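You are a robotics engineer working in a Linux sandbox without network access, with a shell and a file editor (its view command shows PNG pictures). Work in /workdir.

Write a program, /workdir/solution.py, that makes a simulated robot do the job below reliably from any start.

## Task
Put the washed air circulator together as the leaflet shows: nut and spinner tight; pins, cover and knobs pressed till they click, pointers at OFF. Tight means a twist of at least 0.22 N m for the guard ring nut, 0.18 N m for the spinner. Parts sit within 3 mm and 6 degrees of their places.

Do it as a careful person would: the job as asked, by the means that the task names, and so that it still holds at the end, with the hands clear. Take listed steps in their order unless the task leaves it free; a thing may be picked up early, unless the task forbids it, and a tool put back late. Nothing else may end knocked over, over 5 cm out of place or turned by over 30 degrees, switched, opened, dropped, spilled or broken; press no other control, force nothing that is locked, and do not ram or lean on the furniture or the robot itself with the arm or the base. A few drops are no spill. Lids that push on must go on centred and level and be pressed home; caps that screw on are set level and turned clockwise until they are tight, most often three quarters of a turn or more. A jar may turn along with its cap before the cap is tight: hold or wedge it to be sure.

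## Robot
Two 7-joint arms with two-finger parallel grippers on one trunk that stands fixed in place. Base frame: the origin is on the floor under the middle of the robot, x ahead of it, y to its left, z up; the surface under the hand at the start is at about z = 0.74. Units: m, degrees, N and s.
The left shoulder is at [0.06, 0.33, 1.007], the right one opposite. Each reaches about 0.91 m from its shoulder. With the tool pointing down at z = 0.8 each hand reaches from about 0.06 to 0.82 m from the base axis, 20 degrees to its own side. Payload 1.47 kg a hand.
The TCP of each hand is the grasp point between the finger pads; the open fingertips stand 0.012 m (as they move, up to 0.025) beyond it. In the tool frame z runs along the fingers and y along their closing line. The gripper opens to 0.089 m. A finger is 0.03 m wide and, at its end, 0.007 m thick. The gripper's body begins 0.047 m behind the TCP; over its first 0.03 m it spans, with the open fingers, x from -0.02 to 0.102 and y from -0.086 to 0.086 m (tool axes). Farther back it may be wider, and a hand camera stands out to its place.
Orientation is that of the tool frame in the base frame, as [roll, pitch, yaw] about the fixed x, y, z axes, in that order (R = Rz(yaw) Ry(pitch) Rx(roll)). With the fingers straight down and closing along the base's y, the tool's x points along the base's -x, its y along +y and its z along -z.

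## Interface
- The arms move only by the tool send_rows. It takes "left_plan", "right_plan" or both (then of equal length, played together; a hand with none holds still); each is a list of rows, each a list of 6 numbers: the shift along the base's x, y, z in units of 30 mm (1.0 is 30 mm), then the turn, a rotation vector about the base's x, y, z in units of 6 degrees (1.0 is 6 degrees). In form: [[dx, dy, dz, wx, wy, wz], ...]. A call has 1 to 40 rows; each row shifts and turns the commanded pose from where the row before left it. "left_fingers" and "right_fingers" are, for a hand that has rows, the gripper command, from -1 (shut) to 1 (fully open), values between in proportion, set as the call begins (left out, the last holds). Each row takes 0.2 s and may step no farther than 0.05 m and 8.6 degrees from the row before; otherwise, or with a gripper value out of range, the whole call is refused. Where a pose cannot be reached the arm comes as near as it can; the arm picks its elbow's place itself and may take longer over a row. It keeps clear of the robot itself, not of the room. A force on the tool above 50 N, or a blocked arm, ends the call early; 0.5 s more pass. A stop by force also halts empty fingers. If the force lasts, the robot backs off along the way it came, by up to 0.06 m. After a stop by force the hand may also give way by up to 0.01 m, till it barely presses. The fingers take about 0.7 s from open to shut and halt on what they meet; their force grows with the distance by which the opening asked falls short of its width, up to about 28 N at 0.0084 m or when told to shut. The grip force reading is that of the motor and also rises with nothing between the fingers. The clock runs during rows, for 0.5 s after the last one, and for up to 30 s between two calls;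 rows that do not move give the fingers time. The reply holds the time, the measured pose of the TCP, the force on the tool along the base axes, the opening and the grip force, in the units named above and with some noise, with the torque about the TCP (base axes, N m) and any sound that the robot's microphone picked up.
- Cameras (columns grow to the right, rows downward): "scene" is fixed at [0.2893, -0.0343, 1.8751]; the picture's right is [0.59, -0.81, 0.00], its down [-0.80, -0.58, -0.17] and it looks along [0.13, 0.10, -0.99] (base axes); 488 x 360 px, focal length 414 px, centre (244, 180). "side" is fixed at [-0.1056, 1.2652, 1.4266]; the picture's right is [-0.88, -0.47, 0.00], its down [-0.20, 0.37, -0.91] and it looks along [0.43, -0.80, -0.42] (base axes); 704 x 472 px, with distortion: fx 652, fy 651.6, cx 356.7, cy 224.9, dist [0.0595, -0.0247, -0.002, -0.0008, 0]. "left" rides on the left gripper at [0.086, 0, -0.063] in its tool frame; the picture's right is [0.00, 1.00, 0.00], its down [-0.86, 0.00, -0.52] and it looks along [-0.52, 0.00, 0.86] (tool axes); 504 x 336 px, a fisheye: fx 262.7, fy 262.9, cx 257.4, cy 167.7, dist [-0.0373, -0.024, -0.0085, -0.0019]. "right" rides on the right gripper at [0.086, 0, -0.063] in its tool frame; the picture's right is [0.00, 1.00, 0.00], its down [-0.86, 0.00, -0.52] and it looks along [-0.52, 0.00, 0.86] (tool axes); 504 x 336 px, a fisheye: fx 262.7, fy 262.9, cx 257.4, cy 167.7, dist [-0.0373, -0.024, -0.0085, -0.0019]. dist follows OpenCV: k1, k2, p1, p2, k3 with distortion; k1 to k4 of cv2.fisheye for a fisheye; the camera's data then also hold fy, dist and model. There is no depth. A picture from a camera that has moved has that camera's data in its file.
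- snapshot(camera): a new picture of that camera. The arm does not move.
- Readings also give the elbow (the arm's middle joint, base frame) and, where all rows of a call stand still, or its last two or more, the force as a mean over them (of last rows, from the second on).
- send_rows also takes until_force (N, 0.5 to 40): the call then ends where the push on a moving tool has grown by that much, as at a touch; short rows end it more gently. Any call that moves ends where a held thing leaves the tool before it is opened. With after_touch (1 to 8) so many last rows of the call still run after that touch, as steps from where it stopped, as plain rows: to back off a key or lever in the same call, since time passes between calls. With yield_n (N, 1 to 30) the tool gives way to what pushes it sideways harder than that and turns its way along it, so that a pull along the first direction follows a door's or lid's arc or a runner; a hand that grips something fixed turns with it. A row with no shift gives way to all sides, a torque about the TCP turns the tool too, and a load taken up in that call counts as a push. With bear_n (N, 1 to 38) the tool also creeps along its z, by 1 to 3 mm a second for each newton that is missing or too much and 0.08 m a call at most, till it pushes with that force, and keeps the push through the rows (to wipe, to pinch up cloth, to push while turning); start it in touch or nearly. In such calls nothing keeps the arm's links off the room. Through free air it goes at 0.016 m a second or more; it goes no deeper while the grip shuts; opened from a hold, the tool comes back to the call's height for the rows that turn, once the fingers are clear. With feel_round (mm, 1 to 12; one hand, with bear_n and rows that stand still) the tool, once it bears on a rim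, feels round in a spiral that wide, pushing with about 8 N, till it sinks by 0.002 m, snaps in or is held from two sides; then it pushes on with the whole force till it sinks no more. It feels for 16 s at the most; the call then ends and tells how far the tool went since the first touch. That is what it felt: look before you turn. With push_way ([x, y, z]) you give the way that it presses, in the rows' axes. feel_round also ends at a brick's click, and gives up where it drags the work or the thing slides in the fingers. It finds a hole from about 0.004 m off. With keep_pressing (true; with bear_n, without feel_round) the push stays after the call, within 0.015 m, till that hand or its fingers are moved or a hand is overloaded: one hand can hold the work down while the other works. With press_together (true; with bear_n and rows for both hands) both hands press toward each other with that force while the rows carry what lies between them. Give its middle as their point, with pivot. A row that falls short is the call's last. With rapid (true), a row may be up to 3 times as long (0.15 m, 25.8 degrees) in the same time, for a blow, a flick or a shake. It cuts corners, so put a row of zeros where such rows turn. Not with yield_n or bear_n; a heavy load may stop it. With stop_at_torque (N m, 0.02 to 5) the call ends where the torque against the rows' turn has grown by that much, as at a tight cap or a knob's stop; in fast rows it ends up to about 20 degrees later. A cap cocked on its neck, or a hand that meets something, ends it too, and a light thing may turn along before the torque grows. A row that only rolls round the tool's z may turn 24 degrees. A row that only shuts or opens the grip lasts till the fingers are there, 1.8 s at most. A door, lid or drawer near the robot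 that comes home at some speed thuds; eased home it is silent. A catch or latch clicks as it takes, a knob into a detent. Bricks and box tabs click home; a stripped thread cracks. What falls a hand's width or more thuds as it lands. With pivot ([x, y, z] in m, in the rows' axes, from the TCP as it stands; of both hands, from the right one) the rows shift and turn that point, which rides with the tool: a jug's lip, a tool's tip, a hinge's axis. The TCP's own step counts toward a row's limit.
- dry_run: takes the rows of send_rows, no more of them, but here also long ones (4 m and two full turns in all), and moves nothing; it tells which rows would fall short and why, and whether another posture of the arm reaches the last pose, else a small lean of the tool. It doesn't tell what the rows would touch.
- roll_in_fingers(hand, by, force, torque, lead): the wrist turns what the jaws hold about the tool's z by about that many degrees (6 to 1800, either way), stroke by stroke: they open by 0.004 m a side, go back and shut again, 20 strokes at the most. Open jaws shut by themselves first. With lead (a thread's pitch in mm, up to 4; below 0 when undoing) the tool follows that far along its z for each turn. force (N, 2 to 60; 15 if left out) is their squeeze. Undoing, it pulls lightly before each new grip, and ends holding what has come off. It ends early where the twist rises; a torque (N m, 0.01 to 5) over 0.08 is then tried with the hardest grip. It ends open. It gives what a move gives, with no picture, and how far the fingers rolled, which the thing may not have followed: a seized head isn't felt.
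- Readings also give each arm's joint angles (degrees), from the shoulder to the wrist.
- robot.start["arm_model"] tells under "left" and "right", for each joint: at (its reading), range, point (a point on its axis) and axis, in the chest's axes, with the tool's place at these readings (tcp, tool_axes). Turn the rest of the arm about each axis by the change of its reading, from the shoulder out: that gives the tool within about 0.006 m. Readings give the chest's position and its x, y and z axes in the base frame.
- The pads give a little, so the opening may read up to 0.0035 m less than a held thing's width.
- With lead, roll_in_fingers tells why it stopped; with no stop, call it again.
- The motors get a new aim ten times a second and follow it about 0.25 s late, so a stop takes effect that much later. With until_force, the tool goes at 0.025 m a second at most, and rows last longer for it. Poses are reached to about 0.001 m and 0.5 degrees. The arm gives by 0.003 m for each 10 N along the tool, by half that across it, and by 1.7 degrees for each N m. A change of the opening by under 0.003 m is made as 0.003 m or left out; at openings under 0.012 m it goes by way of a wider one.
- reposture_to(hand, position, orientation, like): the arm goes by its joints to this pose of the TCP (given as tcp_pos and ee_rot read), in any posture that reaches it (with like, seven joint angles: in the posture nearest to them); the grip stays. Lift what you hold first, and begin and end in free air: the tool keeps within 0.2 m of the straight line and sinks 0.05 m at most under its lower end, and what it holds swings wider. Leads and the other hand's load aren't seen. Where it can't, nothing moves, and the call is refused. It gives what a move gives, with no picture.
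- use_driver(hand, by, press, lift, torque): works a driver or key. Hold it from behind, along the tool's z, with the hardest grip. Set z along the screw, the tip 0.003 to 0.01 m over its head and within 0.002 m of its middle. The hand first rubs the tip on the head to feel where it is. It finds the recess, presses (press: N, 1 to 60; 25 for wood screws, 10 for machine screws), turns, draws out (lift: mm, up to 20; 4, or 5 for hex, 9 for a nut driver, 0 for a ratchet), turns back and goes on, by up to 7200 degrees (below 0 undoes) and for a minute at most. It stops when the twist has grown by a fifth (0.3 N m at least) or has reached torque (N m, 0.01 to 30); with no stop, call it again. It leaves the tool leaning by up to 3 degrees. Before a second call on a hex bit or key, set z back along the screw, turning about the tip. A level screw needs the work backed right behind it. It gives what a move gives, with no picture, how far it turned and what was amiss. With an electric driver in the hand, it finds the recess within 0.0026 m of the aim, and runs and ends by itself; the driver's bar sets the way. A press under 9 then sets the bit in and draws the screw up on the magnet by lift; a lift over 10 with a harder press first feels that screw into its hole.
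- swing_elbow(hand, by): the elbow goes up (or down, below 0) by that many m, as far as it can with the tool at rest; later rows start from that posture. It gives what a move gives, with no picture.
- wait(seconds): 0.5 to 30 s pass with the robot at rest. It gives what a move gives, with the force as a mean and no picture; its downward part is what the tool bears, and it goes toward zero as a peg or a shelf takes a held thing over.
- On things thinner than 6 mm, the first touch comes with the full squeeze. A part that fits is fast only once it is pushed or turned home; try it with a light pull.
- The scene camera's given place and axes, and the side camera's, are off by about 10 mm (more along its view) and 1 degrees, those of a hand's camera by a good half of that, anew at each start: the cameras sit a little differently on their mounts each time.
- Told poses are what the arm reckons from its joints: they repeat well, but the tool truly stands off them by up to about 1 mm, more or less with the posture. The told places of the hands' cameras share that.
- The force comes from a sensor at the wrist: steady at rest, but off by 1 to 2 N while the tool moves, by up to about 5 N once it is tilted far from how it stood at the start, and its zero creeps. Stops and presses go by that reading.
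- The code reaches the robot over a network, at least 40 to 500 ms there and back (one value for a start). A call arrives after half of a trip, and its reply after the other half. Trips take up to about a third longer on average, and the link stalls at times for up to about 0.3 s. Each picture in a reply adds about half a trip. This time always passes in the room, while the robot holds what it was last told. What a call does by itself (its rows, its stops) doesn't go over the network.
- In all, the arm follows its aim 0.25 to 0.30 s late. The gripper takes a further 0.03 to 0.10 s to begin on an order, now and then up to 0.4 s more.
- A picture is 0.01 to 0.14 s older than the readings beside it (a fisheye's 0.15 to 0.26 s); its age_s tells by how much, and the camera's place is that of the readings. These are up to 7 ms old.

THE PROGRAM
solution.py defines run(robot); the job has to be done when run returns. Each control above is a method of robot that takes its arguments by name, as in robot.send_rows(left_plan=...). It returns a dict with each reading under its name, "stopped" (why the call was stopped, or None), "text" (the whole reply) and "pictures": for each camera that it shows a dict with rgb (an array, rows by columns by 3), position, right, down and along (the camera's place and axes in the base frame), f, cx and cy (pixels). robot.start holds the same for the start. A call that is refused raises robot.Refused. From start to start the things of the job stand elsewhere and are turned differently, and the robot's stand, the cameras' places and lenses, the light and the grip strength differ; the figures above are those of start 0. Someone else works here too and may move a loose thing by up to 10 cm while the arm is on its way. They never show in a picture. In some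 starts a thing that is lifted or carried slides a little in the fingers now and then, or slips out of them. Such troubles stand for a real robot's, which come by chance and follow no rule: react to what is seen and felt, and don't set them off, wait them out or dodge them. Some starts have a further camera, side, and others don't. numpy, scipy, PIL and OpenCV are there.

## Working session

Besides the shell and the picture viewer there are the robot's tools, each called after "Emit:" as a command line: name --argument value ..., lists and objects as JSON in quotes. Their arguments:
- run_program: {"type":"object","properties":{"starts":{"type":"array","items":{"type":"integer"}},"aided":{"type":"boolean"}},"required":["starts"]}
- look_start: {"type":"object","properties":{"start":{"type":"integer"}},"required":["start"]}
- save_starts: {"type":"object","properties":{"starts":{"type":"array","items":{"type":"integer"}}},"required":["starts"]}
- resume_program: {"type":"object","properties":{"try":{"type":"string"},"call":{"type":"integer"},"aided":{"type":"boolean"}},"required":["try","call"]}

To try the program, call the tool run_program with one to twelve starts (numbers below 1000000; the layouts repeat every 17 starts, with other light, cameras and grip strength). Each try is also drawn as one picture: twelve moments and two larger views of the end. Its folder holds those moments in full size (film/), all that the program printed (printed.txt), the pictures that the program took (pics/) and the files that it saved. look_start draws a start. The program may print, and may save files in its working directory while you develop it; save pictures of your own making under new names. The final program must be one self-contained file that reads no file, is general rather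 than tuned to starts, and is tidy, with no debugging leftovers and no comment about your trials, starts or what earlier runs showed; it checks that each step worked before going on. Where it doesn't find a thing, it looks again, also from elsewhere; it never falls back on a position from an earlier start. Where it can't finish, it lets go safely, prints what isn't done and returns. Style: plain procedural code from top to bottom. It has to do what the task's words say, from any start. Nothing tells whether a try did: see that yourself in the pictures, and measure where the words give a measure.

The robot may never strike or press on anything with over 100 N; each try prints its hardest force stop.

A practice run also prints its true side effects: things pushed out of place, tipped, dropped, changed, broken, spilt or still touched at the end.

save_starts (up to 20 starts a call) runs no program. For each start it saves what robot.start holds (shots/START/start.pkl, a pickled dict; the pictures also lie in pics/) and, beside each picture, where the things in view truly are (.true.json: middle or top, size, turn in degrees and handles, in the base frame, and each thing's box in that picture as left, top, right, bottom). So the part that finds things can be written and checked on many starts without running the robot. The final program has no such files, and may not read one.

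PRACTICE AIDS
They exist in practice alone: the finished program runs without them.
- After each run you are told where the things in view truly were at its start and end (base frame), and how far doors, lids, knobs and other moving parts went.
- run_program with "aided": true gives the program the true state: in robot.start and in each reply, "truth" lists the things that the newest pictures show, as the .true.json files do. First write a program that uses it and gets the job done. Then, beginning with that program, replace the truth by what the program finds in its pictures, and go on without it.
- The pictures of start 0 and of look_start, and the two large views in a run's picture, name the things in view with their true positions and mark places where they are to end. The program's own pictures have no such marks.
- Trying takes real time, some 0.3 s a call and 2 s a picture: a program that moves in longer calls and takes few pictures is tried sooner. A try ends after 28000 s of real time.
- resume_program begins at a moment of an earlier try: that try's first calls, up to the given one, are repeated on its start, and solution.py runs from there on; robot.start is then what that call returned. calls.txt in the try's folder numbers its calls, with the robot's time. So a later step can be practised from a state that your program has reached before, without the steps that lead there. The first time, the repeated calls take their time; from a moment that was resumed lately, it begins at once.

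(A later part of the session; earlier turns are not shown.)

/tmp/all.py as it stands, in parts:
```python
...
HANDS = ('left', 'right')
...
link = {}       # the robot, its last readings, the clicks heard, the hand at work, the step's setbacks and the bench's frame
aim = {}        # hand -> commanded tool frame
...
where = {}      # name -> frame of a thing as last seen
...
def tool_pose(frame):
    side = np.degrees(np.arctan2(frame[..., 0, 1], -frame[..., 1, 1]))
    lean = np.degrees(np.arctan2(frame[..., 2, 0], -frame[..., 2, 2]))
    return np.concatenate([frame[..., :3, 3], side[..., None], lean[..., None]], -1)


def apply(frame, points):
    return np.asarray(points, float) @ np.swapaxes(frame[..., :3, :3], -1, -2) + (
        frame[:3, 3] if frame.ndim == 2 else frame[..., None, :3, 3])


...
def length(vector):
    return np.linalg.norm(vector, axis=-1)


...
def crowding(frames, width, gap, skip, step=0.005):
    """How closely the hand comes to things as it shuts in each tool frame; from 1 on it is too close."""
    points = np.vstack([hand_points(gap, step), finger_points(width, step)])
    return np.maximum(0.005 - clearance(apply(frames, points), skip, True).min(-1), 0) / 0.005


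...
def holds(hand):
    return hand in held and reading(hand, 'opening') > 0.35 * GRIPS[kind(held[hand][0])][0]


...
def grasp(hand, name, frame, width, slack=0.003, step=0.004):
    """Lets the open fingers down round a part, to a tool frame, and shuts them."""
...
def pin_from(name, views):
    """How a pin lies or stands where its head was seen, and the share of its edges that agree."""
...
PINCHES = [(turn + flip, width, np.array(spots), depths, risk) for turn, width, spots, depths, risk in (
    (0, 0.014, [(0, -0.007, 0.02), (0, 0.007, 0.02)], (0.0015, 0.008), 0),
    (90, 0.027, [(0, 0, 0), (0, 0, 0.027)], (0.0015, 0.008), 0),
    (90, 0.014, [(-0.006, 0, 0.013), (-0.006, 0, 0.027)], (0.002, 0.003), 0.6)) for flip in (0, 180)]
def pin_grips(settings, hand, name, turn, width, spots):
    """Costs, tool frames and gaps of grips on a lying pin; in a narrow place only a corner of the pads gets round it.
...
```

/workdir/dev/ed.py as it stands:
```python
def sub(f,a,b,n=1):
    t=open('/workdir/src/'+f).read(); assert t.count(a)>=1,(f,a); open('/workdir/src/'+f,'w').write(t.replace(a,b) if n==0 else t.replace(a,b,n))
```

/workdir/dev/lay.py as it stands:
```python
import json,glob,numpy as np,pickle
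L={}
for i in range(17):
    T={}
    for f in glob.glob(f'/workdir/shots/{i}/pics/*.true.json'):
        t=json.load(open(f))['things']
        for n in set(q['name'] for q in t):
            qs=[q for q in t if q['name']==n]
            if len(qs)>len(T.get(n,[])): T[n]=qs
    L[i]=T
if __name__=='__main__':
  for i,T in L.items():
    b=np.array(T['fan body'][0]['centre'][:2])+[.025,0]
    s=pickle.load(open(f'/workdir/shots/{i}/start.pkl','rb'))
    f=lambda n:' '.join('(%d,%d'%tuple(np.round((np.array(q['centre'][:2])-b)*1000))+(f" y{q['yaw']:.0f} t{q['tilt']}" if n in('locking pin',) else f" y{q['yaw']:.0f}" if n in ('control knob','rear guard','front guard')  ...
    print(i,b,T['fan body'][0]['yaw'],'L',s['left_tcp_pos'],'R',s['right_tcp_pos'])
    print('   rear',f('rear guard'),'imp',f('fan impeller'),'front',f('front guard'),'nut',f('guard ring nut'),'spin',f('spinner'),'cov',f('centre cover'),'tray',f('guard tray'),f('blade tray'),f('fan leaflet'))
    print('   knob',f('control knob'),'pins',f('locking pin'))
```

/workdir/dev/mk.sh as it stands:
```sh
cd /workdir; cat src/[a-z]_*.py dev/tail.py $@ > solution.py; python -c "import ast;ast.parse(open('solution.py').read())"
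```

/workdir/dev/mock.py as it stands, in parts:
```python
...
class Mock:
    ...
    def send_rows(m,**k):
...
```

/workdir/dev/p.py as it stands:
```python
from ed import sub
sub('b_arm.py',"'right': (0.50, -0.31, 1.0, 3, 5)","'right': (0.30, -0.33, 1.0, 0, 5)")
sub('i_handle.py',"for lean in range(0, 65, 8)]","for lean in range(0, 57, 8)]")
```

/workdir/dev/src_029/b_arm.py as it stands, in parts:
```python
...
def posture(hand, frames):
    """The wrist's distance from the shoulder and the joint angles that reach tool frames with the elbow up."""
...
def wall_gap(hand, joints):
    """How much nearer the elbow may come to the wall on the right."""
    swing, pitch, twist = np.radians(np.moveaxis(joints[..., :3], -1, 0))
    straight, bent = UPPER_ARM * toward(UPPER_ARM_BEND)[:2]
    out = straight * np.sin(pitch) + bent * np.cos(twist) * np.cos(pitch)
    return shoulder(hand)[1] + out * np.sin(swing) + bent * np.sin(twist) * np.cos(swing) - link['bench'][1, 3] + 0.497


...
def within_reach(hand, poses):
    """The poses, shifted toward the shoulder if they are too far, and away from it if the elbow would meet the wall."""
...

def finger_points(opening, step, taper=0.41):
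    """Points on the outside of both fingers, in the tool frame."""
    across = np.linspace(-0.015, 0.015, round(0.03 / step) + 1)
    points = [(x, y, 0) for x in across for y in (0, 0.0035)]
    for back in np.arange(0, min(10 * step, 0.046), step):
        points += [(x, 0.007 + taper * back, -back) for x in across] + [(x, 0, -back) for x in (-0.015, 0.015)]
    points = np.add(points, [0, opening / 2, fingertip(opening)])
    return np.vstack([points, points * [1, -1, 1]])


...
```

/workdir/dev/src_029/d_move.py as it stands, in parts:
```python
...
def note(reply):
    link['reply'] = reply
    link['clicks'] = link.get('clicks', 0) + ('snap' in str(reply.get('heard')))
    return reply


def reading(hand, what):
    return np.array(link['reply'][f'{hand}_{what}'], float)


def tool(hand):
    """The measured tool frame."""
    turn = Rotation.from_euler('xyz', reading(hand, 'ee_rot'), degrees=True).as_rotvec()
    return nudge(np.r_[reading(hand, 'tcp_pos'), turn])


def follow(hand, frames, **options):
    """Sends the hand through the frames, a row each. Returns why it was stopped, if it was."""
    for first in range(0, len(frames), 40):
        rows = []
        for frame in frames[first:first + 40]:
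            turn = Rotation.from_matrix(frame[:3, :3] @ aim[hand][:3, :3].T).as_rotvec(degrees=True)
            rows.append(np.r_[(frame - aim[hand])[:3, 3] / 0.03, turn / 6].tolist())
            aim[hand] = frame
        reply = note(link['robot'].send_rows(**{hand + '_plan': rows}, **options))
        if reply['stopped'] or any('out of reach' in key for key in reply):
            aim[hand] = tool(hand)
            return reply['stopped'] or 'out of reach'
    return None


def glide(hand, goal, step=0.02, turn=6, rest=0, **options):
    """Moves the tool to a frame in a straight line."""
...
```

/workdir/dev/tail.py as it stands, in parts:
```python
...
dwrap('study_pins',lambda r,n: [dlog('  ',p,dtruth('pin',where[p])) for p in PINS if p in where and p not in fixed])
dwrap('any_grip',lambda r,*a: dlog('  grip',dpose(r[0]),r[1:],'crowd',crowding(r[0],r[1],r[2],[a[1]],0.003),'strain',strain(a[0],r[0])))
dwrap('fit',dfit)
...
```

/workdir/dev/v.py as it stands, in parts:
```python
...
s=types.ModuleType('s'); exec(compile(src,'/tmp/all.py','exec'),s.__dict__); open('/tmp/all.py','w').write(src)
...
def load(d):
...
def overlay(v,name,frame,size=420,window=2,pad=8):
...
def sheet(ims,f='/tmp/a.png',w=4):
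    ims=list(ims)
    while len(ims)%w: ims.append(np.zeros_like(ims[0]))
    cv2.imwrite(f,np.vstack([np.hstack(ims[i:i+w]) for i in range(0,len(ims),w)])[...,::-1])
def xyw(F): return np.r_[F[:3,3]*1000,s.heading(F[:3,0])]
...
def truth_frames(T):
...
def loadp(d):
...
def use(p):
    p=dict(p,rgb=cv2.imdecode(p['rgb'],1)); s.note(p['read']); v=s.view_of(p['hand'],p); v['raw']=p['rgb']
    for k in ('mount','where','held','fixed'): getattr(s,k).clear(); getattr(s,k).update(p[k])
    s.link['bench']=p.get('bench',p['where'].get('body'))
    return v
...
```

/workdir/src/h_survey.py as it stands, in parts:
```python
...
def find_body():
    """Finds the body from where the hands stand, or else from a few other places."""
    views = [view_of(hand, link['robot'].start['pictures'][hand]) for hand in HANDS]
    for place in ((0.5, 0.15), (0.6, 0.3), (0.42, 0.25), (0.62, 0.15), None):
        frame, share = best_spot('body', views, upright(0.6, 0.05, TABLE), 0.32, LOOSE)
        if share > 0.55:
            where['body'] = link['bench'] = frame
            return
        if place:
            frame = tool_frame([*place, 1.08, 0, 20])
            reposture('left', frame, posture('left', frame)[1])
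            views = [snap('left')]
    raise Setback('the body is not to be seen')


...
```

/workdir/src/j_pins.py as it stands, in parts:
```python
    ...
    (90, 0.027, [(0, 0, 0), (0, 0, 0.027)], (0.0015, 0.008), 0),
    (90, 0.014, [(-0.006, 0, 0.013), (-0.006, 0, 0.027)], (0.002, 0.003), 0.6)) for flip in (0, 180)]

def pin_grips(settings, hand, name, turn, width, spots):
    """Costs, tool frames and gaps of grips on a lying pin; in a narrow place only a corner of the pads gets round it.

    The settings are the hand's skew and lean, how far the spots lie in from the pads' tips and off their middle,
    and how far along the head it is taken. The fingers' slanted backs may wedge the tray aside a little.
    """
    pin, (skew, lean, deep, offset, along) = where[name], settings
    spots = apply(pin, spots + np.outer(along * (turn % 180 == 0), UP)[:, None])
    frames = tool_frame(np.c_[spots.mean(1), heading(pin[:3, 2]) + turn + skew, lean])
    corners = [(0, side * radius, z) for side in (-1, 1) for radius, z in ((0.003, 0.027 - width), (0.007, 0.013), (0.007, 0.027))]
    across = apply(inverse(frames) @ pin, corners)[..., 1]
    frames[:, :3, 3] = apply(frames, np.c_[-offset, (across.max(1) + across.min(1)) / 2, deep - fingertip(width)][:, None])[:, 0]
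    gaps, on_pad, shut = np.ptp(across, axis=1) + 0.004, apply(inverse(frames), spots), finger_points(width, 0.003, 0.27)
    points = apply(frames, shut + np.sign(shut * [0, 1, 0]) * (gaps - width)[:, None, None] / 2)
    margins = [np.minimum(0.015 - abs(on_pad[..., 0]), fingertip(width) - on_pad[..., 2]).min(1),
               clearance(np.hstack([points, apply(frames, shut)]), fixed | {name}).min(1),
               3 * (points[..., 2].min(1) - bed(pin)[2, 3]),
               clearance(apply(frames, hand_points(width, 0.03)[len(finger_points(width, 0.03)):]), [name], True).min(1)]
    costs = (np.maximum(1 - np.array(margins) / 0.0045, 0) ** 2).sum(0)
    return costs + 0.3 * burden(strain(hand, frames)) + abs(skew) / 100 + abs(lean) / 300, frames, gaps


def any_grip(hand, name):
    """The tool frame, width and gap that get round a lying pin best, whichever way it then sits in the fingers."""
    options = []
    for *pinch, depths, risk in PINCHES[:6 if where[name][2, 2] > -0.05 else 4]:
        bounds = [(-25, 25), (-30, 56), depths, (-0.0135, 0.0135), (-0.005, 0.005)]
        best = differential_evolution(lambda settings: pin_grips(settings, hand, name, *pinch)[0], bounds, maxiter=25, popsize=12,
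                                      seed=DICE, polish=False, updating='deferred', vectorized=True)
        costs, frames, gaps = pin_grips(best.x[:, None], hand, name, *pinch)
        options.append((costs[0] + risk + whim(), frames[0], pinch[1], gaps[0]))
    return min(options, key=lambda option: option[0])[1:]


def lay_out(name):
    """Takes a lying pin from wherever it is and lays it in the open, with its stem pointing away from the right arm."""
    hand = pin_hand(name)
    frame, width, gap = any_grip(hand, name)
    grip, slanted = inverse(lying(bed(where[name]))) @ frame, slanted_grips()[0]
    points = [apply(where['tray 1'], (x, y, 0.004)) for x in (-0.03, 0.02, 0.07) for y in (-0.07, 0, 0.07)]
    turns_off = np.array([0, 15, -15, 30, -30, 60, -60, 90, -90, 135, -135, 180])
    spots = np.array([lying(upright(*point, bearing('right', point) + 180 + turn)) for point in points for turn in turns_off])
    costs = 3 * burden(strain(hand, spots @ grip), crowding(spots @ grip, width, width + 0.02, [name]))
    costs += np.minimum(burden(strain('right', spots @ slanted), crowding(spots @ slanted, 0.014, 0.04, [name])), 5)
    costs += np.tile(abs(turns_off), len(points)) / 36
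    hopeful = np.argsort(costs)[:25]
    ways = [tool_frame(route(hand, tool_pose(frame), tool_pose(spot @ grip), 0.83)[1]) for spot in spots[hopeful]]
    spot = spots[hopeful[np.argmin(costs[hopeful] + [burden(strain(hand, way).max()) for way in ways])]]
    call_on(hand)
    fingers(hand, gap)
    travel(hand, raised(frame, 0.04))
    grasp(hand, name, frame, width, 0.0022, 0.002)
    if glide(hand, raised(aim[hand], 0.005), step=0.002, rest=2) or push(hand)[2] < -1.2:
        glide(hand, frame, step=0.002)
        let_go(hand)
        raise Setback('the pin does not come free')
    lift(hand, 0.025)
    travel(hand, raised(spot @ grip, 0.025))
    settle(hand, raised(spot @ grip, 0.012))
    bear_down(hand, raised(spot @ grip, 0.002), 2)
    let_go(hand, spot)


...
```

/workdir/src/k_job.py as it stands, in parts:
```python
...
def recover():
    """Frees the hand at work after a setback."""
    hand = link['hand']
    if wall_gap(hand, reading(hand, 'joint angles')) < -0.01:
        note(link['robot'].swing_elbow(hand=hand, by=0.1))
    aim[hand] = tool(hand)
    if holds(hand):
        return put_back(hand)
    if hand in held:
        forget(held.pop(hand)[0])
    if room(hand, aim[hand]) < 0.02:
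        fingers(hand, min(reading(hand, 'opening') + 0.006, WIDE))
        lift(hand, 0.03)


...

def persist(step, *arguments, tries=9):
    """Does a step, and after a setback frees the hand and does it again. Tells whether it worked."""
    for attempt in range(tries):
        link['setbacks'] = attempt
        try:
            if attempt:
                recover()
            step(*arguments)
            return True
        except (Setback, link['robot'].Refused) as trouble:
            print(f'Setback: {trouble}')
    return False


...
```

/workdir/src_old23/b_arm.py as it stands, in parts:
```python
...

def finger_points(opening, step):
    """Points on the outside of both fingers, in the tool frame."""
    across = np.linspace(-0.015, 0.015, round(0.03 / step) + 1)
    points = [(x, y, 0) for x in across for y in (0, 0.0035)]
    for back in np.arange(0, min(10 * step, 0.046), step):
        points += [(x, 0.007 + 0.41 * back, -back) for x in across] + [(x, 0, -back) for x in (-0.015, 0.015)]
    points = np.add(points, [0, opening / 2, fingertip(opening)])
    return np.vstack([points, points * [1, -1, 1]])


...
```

```bash
cd /workdir; sed -n 6,9p runs/030_start34/log.txt | cut -c1-150; grep -B16 "! grasp" runs/030_start34/log.txt | cut -c1-130 | sed -n '1p;5,16p'; echo; grep -v " \. " runs/030_start48/log.txt | awk '/> fit_pin/{on=1} on' | grep -E "lay_out pin|  grip|! grasp|  pin . err|> stand_up" | awk '/  pin . err/{l[$3 $4]=$0; next} /> lay_out/{print l["pin" $NF]; next} {print}' | grep -v stand_up | sed -e 's/np.float64//; s/  */ /g; s/\(\.[0-9][0-9][0-9][0-9]\)[0-9]*/\1/g' | cut -c1-150
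```

```text
   6.3 #1   . repo r 0  (0.2301 -0.3297 1.1200 s0 l5) F [0.1, 0.0, 0.1] Tz 0.0 o 0.0889 q3 -0 q7 0 q5 -0 q6 101 ey -0.334  
   8.4 #2   . send r 6  (0.2301 -0.3302 0.9995 s0 l5) F [0.3, 0.0, 0.4] Tz 0.0 o 0.0889 q3 -0 q7 0 q5 -0 q6 88 ey -0.334  
  10.3 #3   . repo l 0  (0.4042 0.1391 0.9301 s-149 l-5) F [0.2, 0.2, 0.0] Tz 0.03 o 0.0889 q3 1 q7 -115 q5 -5 q6 53 ey 0.338  
  11.6 #4   . send l 2  (0.4052 0.1387 0.9313 s-149 l-5) F [0.1, 0.1, 0.2] Tz 0.01 o 0.0889 q3 1 q7 -115 q5 -5 q6 53 ey 0.338  
 393.1 #254      fit rear guard moved [-0.3 -0.   0. ] share 0.89 err [ 0.4 -0.6  0.5] true [0.477, 0.487, 0.764] yaw -90.0/-90 ti
 393.1 #254      fit rear guard moved [-0.3 -0.   0. ] share 0.88 err [ 0.4 -0.6  0.5] true [0.477, 0.487, 0.764] yaw -90.0/-90 ti
 393.1 #254      fit rear guard moved [-0.3 -0.1  0. ] share 0.62 err [ 0.4 -1.   0.5] true [0.477, 0.487, 0.764] yaw -90.0/-94 ti
 393.1 #254      > grasp left rear guard 0.0075
 396.1 #255       . send l 5 {'until_force': 6} (0.4306 0.4117 0.8231 s-30 l-0) F [-0.2, 0.19, -0.1] Tz 0.02 o 0.022 q3 -4 q7 -42 
 397.4 #256       . send l 2  (0.4307 0.4115 0.8194 s-30 l-0) F [-0.1, 0.2, -0.2] Tz 0.02 o 0.022 q3 -4 q7 -42 q5 -0 q6 35 ey 0.34
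 398.6 #257       . send l 2  (0.4297 0.4121 0.8152 s-30 l-0) F [0.0, 0.2, -0.2] Tz 0.02 o 0.022 q3 -4 q7 -42 q5 -0 q6 34 ey 0.340
 399.9 #258       . send l 2  (0.4298 0.4122 0.8109 s-30 l-0) F [0.0, 0.1, -0.2] Tz 0.02 o 0.022 q3 -4 q7 -42 q5 -0 q6 34 ey 0.341
 401.2 #259       . send l 2  (0.4306 0.4121 0.8073 s-30 l-0) F [-0.1, -0.5, 0.8] Tz 0.01 o 0.0217 q3 -4 q7 -42 q5 0 q6 33 ey 0.34
 402.4 #260       . send l 2  (0.4304 0.4121 0.8033 s-30 l-0) F [-0.3, -0.1, 0.7] Tz 0.01 o 0.022 q3 -4 q7 -42 q5 0 q6 32 ey 0.342
 403.7 #261       . send l 2  (0.4308 0.4119 0.8025 s-30 l0) F [-0.6, -0.4, 2.6] Tz 0.01 o 0.0217 q3 -4 q7 -43 q5 0 q6 32 ey 0.342
 405.0 #262       . send l 2  (0.4311 0.4118 0.8016 s-30 l0) F [-0.2, -0.7, 3.4] Tz 0.0 o 0.022 q3 -4 q7 -43 q5 0 q6 32 ey 0.342  
 406.2 #263       . send l 1 {'left_fingers': -1.0} (0.4302 0.4121 0.8002 s-30 l0) F [-0.12, -0.04, 1.59] Tz 0.03 o 0.0 q3 -4 q7 -

1358.5 #725 pin 1 err [-1.1 -0.2 0. ] true [0.606, -0.258, 0.751] yaw 23.0/-63 tilt 91/90
1358.5 #725 grip (0.6114 -0.2708 0.7714 s-63 l-0) (0.014, (0.0180)) crowd 0.0 strain 0.0027
1647.1 #907 pin 2 err [-1.4 0.2 0. ] true [0.61, -0.221, 0.751] yaw 44.0/-42 tilt 91/90
1647.1 #907 grip (0.6148 -0.2140 0.7715 s48 l0) (0.027, (0.0310)) crowd 0.0 strain 0.0026
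1893.8 #1063 pin 3 err [-1.4 -0.1 0. ] true [0.586, -0.291, 0.751] yaw 26.0/116 tilt 91/90
1893.8 #1063 grip (0.5936 -0.2868 0.7723 s26 l-7) (0.027, (0.0310)) crowd 1.1676 strain 0.0516
1922.6 #1079 ! grasp Setback('the fingers met something beside the pin')
1950.8 #1098 pin 3 err [-0.9 -0.6 0. ] true [0.585, -0.29, 0.751] yaw 25.0/112 tilt 91/90
1950.8 #1098 grip (0.5960 -0.2787 0.7746 s22 l-23) (0.014, (0.0180)) crowd 0.8313 strain 0.0964
1983.3 #1116 ! grasp Setback('the fingers did not close on the pin')
2011.2 #1134 pin 3 err [-1.3 0.4 0. ] true [0.582, -0.293, 0.751] yaw -160.0/114 tilt 91/90
2011.2 #1134 grip (0.5883 -0.2892 0.7716 s24 l-1) (0.027, (0.0310)) crowd 1.0369 strain 0.0269
2039.1 #1149 ! grasp Setback('the fingers met something beside the pin')
2065.2 #1167 pin 3 err [-1.4 -0.4 0. ] true [0.582, -0.292, 0.751] yaw -160.0/116 tilt 91/90
2065.2 #1167 grip (0.5888 -0.2885 0.7716 s26 l0) (0.027, (0.0310)) crowd 1.0693 strain 0.0027
2091.9 #1181 ! grasp Setback('the fingers met something beside the pin')
2119.5 #1199 pin 3 err [-1.2 -0.6 0. ] true [0.582, -0.292, 0.751] yaw -160.0/115 tilt 91/90
2119.5 #1199 grip (0.5885 -0.2891 0.7716 s25 l0) (0.027, (0.0310)) crowd 1.0501 strain 0.0135
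2146.2 #1213 ! grasp Setback('the fingers met something beside the pin')
2173.7 #1231 pin 3 err [-1.4 -0.2 0. ] true [0.582, -0.292, 0.751] yaw -160.0/115 tilt 91/90
2173.7 #1231 grip (0.5883 -0.2886 0.7718 s25 l0) (0.027, (0.0310)) crowd 1.0621 strain 0.0114
2201.4 #1245 ! grasp Setback('the fingers met something beside the pin')
2228.7 #1263 pin 3 err [-1.3 0. 0. ] true [0.582, -0.292, 0.751] yaw -160.0/116 tilt 91/90
2228.7 #1263 grip (0.5885 -0.2810 0.7794 s26 l0) (0.014, (0.0180)) crowd 0.5814 strain 0.0051
2261.9 #1280 ! grasp Setback('the fingers did not close on the pin')
2289.6 #1298 pin 3 err [-1.1 0.3 0. ] true [0.585, -0.291, 0.751] yaw 35.0/118 tilt 91/90
2289.6 #1298 grip (0.5855 -0.2898 0.7742 s-152 l-21) (0.027, (0.0310)) crowd 1.0279 strain 0.6944
```

```bash
cd /workdir/dev; cat > t66.py <<'EOF'
from v import *
from t9 import pp
P=loadp('30:48'); ims=[]
for c in (1063,1167):
    V=[use(P[k]) for k in [k for k in sorted(P) if k<=c][-3:]]
    s.where['pin 3']=s.pin_from('pin 3',V)[0]
    for v in V: ims.append(overlay(v,'pin',s.where['pin 3'],300,pad=40))
    print([ (n,xyw(f)[:2]) for n,f in s.where.items() if 'socket' in n or 'tray 1' in n], s.apply(s.where['pin 3'],[(0,0,0),(0,0,.027)])*1000)
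    for *pinch, depths,risk in s.PINCHES:
        bounds = [(-25, 25), (-30, 56), depths, (-0.0135, 0.0135), (-0.005, 0.005)]
        best = s.differential_evolution(lambda x: s.pin_grips(x, 'right', 'pin 3', *pinch)[0], bounds, maxiter=25, popsize=12, seed=0, polish=False, updating='deferred', vectorized=True)
        print('%.2f'%best.fun, (best.x*[1,1,1000,1000,1000]).round(1))
sheet(ims,w=3)
EOF
python t66.py; cd ..; for c in 1079 1116 1149 1280; do grep -B3 "#$c  *! grasp" runs/030_start48/log.txt | head -3 | sed -e 's/  */ /g' | cut -c1-125; done
```

```text
[('tray 1', array([ 687.23, -194.93])), ('socket 0', array([ 567.13, -214.29])), ('socket 1', array([ 566.89, -259.29])), ('socket 2', array([ 566.65, -304.29]))] [[ 589.45 -303.65  751.  ]
 [ 579.36 -278.61  751.  ]]
1.94 [ -8.   36.    2.  -12.7   3.7]
2.14 [ -8.2  44.9   1.7 -11.3   5. ]
1.55 [  0.2 -22.1   3.7   9.4  -3.2]
1.02 [ 0.1 -8.   3.2 -2.4  1.8]
0.98 [  0.5 -22.4   3.   10.9  -2.4]
0.62 [ -0.1 -23.2   2.9  -7.5  -2.1]
[('tray 1', array([ 686.35, -193.49])), ('socket 0', array([ 566.17, -212.36])), ('socket 1', array([ 565.74, -257.36])), ('socket 2', array([ 565.32, -302.36]))] [[ 586.1  -304.62  751.  ]
 [ 575.03 -279.99  751.  ]]
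2.22 [-17.7  31.5   2.7 -11.7   3.4]
2.26 [-17.6 -29.8   2.4  12.1   3.2]
0.76 [ -0.1 -21.    4.3  10.8   1.9]
0.51 [ 0.  -0.   4.5 -8.3 -1.4]
0.61 [  2.9 -21.8   3.   11.9  -1.5]
0.24 [ -0.    0.    3.  -11.2   1.8]
1920.0 #1077 . send r 2 (0.5935 -0.2869 0.7752 s26 l-7) F [-0.5, -0.7, 0.2] Tz -0.03 o 0.0308 q3 1 q7 -18 q5 -4 q6 50 ey -0.3
1921.3 #1078 . send r 2 (0.5940 -0.2870 0.7749 s26 l-7) F [-1.2, -1.2, 3.0] Tz -0.02 o 0.0308 q3 1 q7 -18 q5 -4 q6 50 ey -0.3
1922.6 #1079 . send r 2 (0.5940 -0.2869 0.7749 s26 l-7) F [-0.5, -1.5, 3.3] Tz -0.01 o 0.0308 q3 1 q7 -18 q5 -4 q6 49 ey -0.3
1980.2 #1114 . send r 2 (0.5954 -0.2782 0.7762 s22 l-23) F [-1.0, -1.1, 0.0] Tz -0.06 o 0.0176 q3 2 q7 -11 q5 -7 q6 75 ey -0.
1981.5 #1115 . send r 2 (0.5962 -0.2787 0.7750 s22 l-23) F [-1.1, -0.8, 0.1] Tz -0.04 o 0.0176 q3 2 q7 -11 q5 -7 q6 75 ey -0.
1983.3 #1116 . send r 1 {'right_fingers': -1.0} (0.5964 -0.2778 0.7764 s22 l-23) F [-0.48, -0.69, 2.55] Tz -0.04 o 0.0 q3 2 q
2036.6 #1147 . send r 2 (0.5878 -0.2882 0.7759 s24 l-1) F [-0.4, -1.0, -0.4] Tz -0.02 o 0.0308 q3 2 q7 -19 q5 -2 q6 39 ey -0.
2037.8 #1148 . send r 2 (0.5890 -0.2900 0.7754 s24 l-1) F [-1.1, -1.3, 2.6] Tz 0.02 o 0.0312 q3 2 q7 -19 q5 -1 q6 39 ey -0.32
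2039.1 #1149 . send r 2 (0.5890 -0.2900 0.7754 s24 l-0) F [-1.2, -2.1, 5.0] Tz 0.03 o 0.0312 q3 2 q7 -19 q5 -1 q6 39 ey -0.32
2259.1 #1278 . send r 2 (0.5883 -0.2818 0.7812 s26 l0) F [0.3, -0.6, -0.1] Tz -0.01 o 0.0184 q3 1 q7 -20 q5 -1 q6 39 ey -0.31
2260.4 #1279 . send r 2 (0.5878 -0.2801 0.7792 s26 l0) F [0.2, -1.0, -0.3] Tz -0.02 o 0.0184 q3 1 q7 -20 q5 -1 q6 38 ey -0.31
2261.9 #1280 . send r 1 {'right_fingers': -1.0} (0.5882 -0.2799 0.7806 s26 l0) F [0.08, -0.85, 2.29] Tz -0.02 o 0.0 q3 1 q7 -
```

View /tmp/a.png

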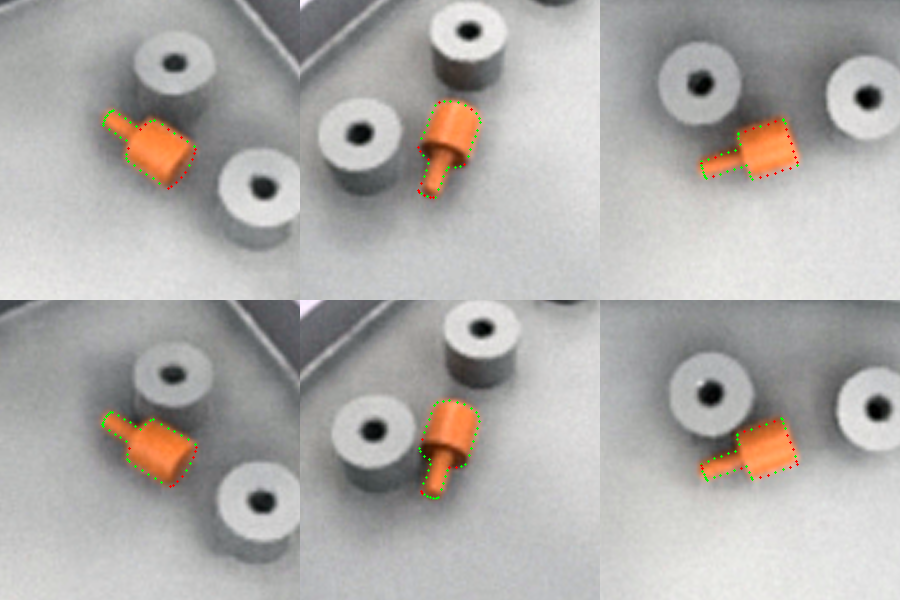

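```bash
cd /workdir/dev; cat > t67.py <<'EOF'
from v import *
fp=s.finger_points
for key,c,name in eval(sys.argv[1]):
    P=loadp(key); V=[use(P[k]) for k in [k for k in sorted(P) if k<=c][-3:]]
    s.where[name]=s.pin_from(name,V)[0]; print(key,c)
    for taper in (0.27,0.41):
        s.finger_points=lambda o,st,t=None:fp(o,st,taper if t else 0.41); R=[]
        for i,(*pinch, depths,risk) in enumerate(s.PINCHES[:6 if s.where[name][2,2]>-0.05 else 4]):
            bounds = [(-25, 25), (-30, 56), depths, (-0.0135, 0.0135), (-0.005, 0.005)]
            best = s.differential_evolution(lambda x: s.pin_grips(x, 'right', name, *pinch)[0], bounds, maxiter=25, popsize=12, seed=0, polish=False, updating='deferred', vectorized=True)
            _,F,g=s.pin_grips(best.x[:,None],'right',name,*pinch)
            R.append((best.fun+risk,'%s %.2f %s crowd %.2f'%(['side','END','FACE'][i//2],best.fun+risk,(best.x*[1,1,1000,1000,1000]).round(1)[:4],s.crowding(F[0],pinch[1],g[0],[name],0.003))))
        print('   ',taper,' | '.join(r[1] for r in sorted(R)[:2]),flush=True)
EOF
export OMP_NUM_THREADS=1; (python t67.py "[('30:48',1063,'pin 3'),('30:48',1167,'pin 3'),('29:18',846,'pin 3')]" > /tmp/a.txt 2>&1 & python t67.py "[('29:%d'%S,int(l.split()[1][1:]),l.strip()[-5:]) for S in (17,32) for l in open('/workdir/runs/029_start%d/log.txt'%S) if '> lay_out' in l][1:5]" > /tmp/b.txt 2>&1; wait); cat /tmp/a.txt /tmp/b.txt | sed -e 's/  */ /g'
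```

```text
30:48 1063
 0.27 END 1.02 [ 0.1 -8. 3.2 -2.4] crowd 1.20 | FACE 1.22 [ -0.1 -23.2 2.9 -7.5] crowd 0.83
 0.41 FACE 1.34 [ -0. -22.1 2.7 -8.7] crowd 0.74 | END 1.52 [ 0.1 0. 3.9 -0.2] crowd 1.20
30:48 1167
 0.27 END 0.51 [ 0. -0. 4.5 -8.3] crowd 1.07 | END 0.76 [ -0.1 -21. 4.3 10.8] crowd 1.06
 0.41 END 0.94 [ 0.2 0.1 2.2 -8.4] crowd 0.84 | FACE 1.01 [ -0. -0.8 3. -11.3] crowd 0.59
29:18 846
 0.27 side 0.78 [ 0.1 -29.8 2.6 12.4] crowd 0.90 | side 1.99 [-8.1 0.9 3.4 -2.4] crowd 1.29
 0.41 side 0.92 [ 0.2 -27.2 3.8 11.3] crowd 0.89 | side 1.96 [-7. 4.3 4.1 -9.2] crowd 1.24
29:17 793
 0.27 END 0.79 [ 5.6 1. 2.9 -11.2] crowd 0.54 | END 0.79 [ 5.6 -1.2 3.6 11.2] crowd 0.54
 0.41 END 0.79 [ 5.6 1. 2.9 -11.2] crowd 0.54 | END 0.79 [ 5.6 -1.2 3.6 11.2] crowd 0.54
29:17 970
 0.27 side 0.86 [ 2. -26.8 2.6 12.3] crowd 0.74 | side 1.88 [-14.5 6.6 5. -4.4] crowd 1.27
 0.41 side 0.85 [ 0.8 -26.7 2.8 12.1] crowd 0.77 | side 1.87 [-14.6 5.5 4. -6.3] crowd 1.20
29:17 1015
 0.27 END 0.00 [-0. -0. 4.6 5.4] crowd 0.00 | side 0.01 [ 0. -0. 4.9 -3.6] crowd 0.00
 0.41 END 0.00 [-0. -0. 4.6 5.4] crowd 0.00 | side 0.01 [ 0. -0. 4.9 -3.6] crowd 0.00
29:32 689
 0.27 side 0.61 [ 0.4 -29.4 3.1 12.2] crowd 0.64 | END 2.48 [-24.8 1.4 3.6 9.6] crowd 1.10
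 0.41 side 0.58 [ -0.8 -28.6 2.8 12. ] crowd 0.62 | END 2.47 [-25. 2.1 3.8 9.5] crowd 1.11
```

```bash
cd /workdir/dev; python - <<'EOF'
from ed import sub
sub('h_survey.py', "if share > 0.55:\n            where['body']", "if share > 0.65:\n            where['body']")
sub('b_arm.py', "def finger_points(opening, step, taper=0.41):", "def finger_points(opening, step):")
sub('b_arm.py', "0.007 + taper * back", "0.007 + 0.41 * back")
sub('j_pins.py', "finger_points(width, 0.003, 0.27)", "finger_points(width, 0.003)")
sub('j_pins.py', "and how far along the head it is taken. The fingers' slanted backs may wedge the tray aside a little.", "and how far along the head it is taken.")
sub('j_pins.py', "(0.002, 0.003), 0.6)", "(0.002, 0.003), 0.8)")
sub('j_pins.py', '"""The tool frame, width and gap that get round', '"""The tool frame, width, gap and depth that get round')
sub('j_pins.py', "frames[0], pinch[1], gaps[0]))", "frames[0], pinch[1], gaps[0], best.x[2]))")
sub('j_pins.py', "frame, width, gap = any_grip(hand, name)", "frame, width, gap, depth = any_grip(hand, name)")
sub('j_pins.py', "grasp(hand, name, frame, width, 0.0022, 0.002)", "grasp(hand, name, frame, width, max(depth, 0.002), 0.002)")
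sub('k_job.py', "def persist(step, *arguments, tries=9):", "def persist(step, *arguments, tries=12):")
sub('d_move.py', '''    for first in range(0, len(frames), 40):
        rows = []
        for frame in frames[first:first + 40]:
            turn = Rotation.from_matrix(frame[:3, :3] @ aim[hand][:3, :3].T).as_rotvec(degrees=True)
            rows.append(np.r_[(frame - aim[hand])[:3, 3] / 0.03, turn / 6].tolist())
            aim[hand] = frame
        reply = note(link['robot'].send_rows(**{hand + '_plan': rows}, **options))
        if reply['stopped'] or any('out of reach' in key for key in reply):
            aim[hand] = tool(hand)
            return reply['stopped'] or 'out of reach'
    return None
''', '''    rows = []
    for last, frame in zip([aim[hand], *frames], frames):
        turn = Rotation.from_matrix(frame[:3, :3] @ last[:3, :3].T).as_rotvec(degrees=True)
        count = int(length((frame - last)[:3, 3]) / 0.045) + 1
        rows += [(np.r_[(frame - last)[:3, 3] / 0.03, turn / 6] / count).tolist()] * count
    for first in range(0, len(rows), 40):
        reply = note(link['robot'].send_rows(**{hand + '_plan': rows[first:first + 40]}, **options))
        if reply['stopped'] or any('out of reach' in key for key in reply):
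            aim[hand] = tool(hand)
            return reply['stopped'] or 'out of reach'
    aim[hand] = frames[-1]
    return None
''')
sub('d_move.py', '"""Sends the hand through the frames, a row each. Returns', '"""Sends the hand through the frames, a row each unless they are far apart. Returns')
sub('k_job.py', "    aim[hand] = tool(hand)\n    if holds(hand):", "    aim.update({either: tool(either) for either in HANDS})\n    if holds(hand):")
EOF
cat > t68.py <<'EOF'
from v import *
from t9 import pp
# first moves from each saved start: park right, then first look of the left
import glob
for d in sorted(glob.glob('/workdir/shots/*')):
    st=pickle.load(open(d+'/start.pkl','rb')); s.link['robot']=types.SimpleNamespace(start=st); s.note(st)
    T=json.load(open(d+'/pics/000_scene.true.json')); T=T if isinstance(T,list) else T['things']
    s.link['bench']=[F for k,F,t in truth_frames(T) if k=='body'][0]
    p=s.tool_pose(s.tool('right')); q=s.reading('right','joint angles'); w=s.within_reach('right',p)
    if s.length((w-p)[:3])>0.02 or abs(q[2])>20: print(d.split('/')[-1],p.round(2),q.round(),'shift',(w-p)[:3].round(3),'gap %.3f ideal %.3f'%(s.wall_gap('right',q),s.wall_gap('right',s.posture('right',s.tool('right'))[1])),s.posture('right',s.tool('right'))[1].round())
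EOF
python t68.py | sed -e 's/  */ /g' | cut -c1-170 | head -14; python - <<'EOF'
import json
r=open('/workdir/runs/030_start34/calls.txt').read().splitlines()[:4]
print('\n'.join(x[:200] for x in r))
EOF
```

```text
1 [ 0.4 -0.24 1.07 -180. -0. ] [ 50. -29. -27. 124. -13. 82. -152.] shift [0. 0. 0.] gap -0.014 ideal 0.057 [ 16. -25. 0. 125. 0. 80. -165.]
11 [ 0.41 -0.22 1.08 -180. 0. ] [ 56. -27. -30. 121. -13. 83. -150.] shift [0. 0. 0.] gap -0.013 ideal 0.058 [ 17. -23. 0. 121. -0. 81. -162.]
12 [ 0.47 -0.3 1.02 179.9 -0. ] [ 60. -20. -49. 121. -16. 73. -163.] shift [0. 0. 0.] gap -0.003 ideal 0.076 [ 4. -12. 0. 122. 0. 71. -177.]
13 [ 0.46 -0.29 1.04 -180. -0. ] [ 30. -16. -21. 121. -6. 74. -169.] shift [0. 0. 0.] gap -0.007 ideal 0.024 [ 6. -15. 0. 121. -0. 74. -174.]
14 [ 0.41 -0.21 1.09 180. 0. ] [ 64. -27. -35. 118. -15. 85. -147.] shift [0. 0. 0.] gap -0.021 ideal 0.059 [ 19. -21. 0. 118. 0. 83. -162.]
15 [ 0.47 -0.23 1.01 -180. -0. ] [ 70. -17. -51. 120. -14. 71. -155.] shift [0. 0. 0.] gap 0.012 ideal 0.077 [ 13. -10. 0. 120. -1. 70. -165.]
16 [ 0.5 -0.23 1.01 -180. 0. ] [ 72. -10. -56. 116. -8. 70. -161.] shift [0. 0. 0.] gap -0.011 ideal 0.028 [ 13. -5. 0. 116. 0. 69. -168.]
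2 [ 0.42 -0.33 1.01 180. -0. ] [-59. -36. 48. 130. 26. 77. 157.] shift [0. 0. 0.] gap 0.219 ideal 0.076 [ 1. -22. 0. 131. 0. 71. 180.]
39 [ 0.36 -0.14 1.08 180. -0.1 ] [ 39. -24. -6. 121. -3. 83. -146.] shift [0.03 0.02 0. ] gap -0.021 ideal -0.008 [ 31. -23. 0. 121. -0. 83. -147.]
4 [ 0.39 -0.25 1.06 -179.9 0. ] [ 43. -30. -23. 128. -11. 81. -155.] shift [0. 0. 0.] gap -0.011 ideal 0.056 [ 14. -28. 0. 128. 0. 80. -168.]
5 [ 0.43 -0.17 1.03 180. 0. ] [ 50. -16. -24. 122. -7. 73. -151.] shift [0. 0. 0.] gap -0.013 ideal 0.018 [ 23. -15. 0. 122. -0. 73. -156.]
6 [ 0.4 -0.23 1.05 -179.9 0.1 ] [ 20. -25. -3. 127. -1. 77. -163.] shift [0.02 0.01 0. ] gap -0.014 ideal -0.006 [ 16. -25. 0. 127. 0. 77. -165.]
7 [ 0.39 -0.25 1.07 -180. 0. ] [ 47. -31. -25. 126. -13. 83. -153.] shift [0. 0. 0.] gap -0.020 ideal 0.056 [ 13. -27. 0. 126. -0. 81. -165.]
8 [ 0.35 -0.18 1.01 180. -0.1 ] [ 22. -31. 4. 138. 2. 73. -155.] shift [0.05 0.02 0. ] gap -0.009 ideal -0.022 [ 27. -31. 0. 138. -0. 73. -153.]
1 6.3 s reposture_to
2 8.4 s send_rows
3 10.3 s reposture_to
4 11.6 s send_rows
```

```bash
cd /workdir/dev; sed -i 's/r\[1\],r\[2\],\[a\[1\]\],0.003/r[1],r[2],[a[1]],0.003/' tail.py; sh mk.sh; export OMP_NUM_THREADS=1; (python mock.py 0 14 > /tmp/a.txt 2>&1 & python mock.py 8 1 > /tmp/b.txt 2>&1; wait); cat /tmp/a.txt /tmp/b.txt | grep -v -E "^   wall|^   room" | sed -e 's/ wall gap.*//' | cut -c1-120
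```

```text
   lay pin 1 right 0.014 (0.346 -0.282 0.774 s-55 l-18) -> (0.459 -0.076 0.774 s-117 l-18) cost 2.9 off 30
   lay pin 2 right 0.027 (0.292 -0.157 0.775 s-38 l-28) -> (0.516 -0.144 0.775 s105 l-28) cost 1.1 off 0
   lay pin 3 right 0.027 (0.322 -0.235 0.772 s84 l-4) -> (0.515 -0.071 0.772 s-54 l-4) cost 0.0 off 0
The air circulator is put together.
0 {'rows': 690, 'repo': 184}
   lay pin 1 right 0.027 (0.615 -0.214 0.771 s49 l0) -> (0.668 -0.275 0.771 s-84 l0) cost 0.2 off 0
   lay pin 2 right 0.027 (0.606 -0.258 0.771 s28 l-0) -> (0.667 -0.266 0.771 s-84 l-0) cost 0.2 off 0
   lay pin 3 right 0.027 (0.593 -0.290 0.772 s22 l0) -> (0.666 -0.256 0.772 s96 l0) cost 0.2 off 0
The air circulator is put together.
14 {'rows': 699, 'repo': 175}
   lay pin 1 right 0.027 (0.291 -0.122 0.771 s88 l-2) -> (0.520 -0.080 0.771 s-61 l-2) cost 0.2 off 0
   lay pin 2 right 0.027 (0.326 -0.285 0.774 s-79 l-22) -> (0.516 -0.143 0.774 s118 l-22) cost 1.1 off 0
   lay pin 3 right 0.027 (0.356 -0.211 0.771 s-25 l-2) -> (0.521 -0.082 0.771 s-60 l-2) cost 0.1 off 0
The air circulator is put together.
8 {'rows': 690, 'repo': 178}
   lay pin 2 right 0.014 (0.502 -0.331 0.771 s-71 l0) -> (0.659 -0.123 0.771 s-71 l0) cost 3.5 off 90
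   lay pin 3 right 0.014 (0.454 -0.289 0.777 s-29 l-23) -> (0.562 -0.194 0.777 s-149 l-23) cost 2.4 off 15
The air circulator is put together.
1 {'rows': 633, 'repo': 158}
```

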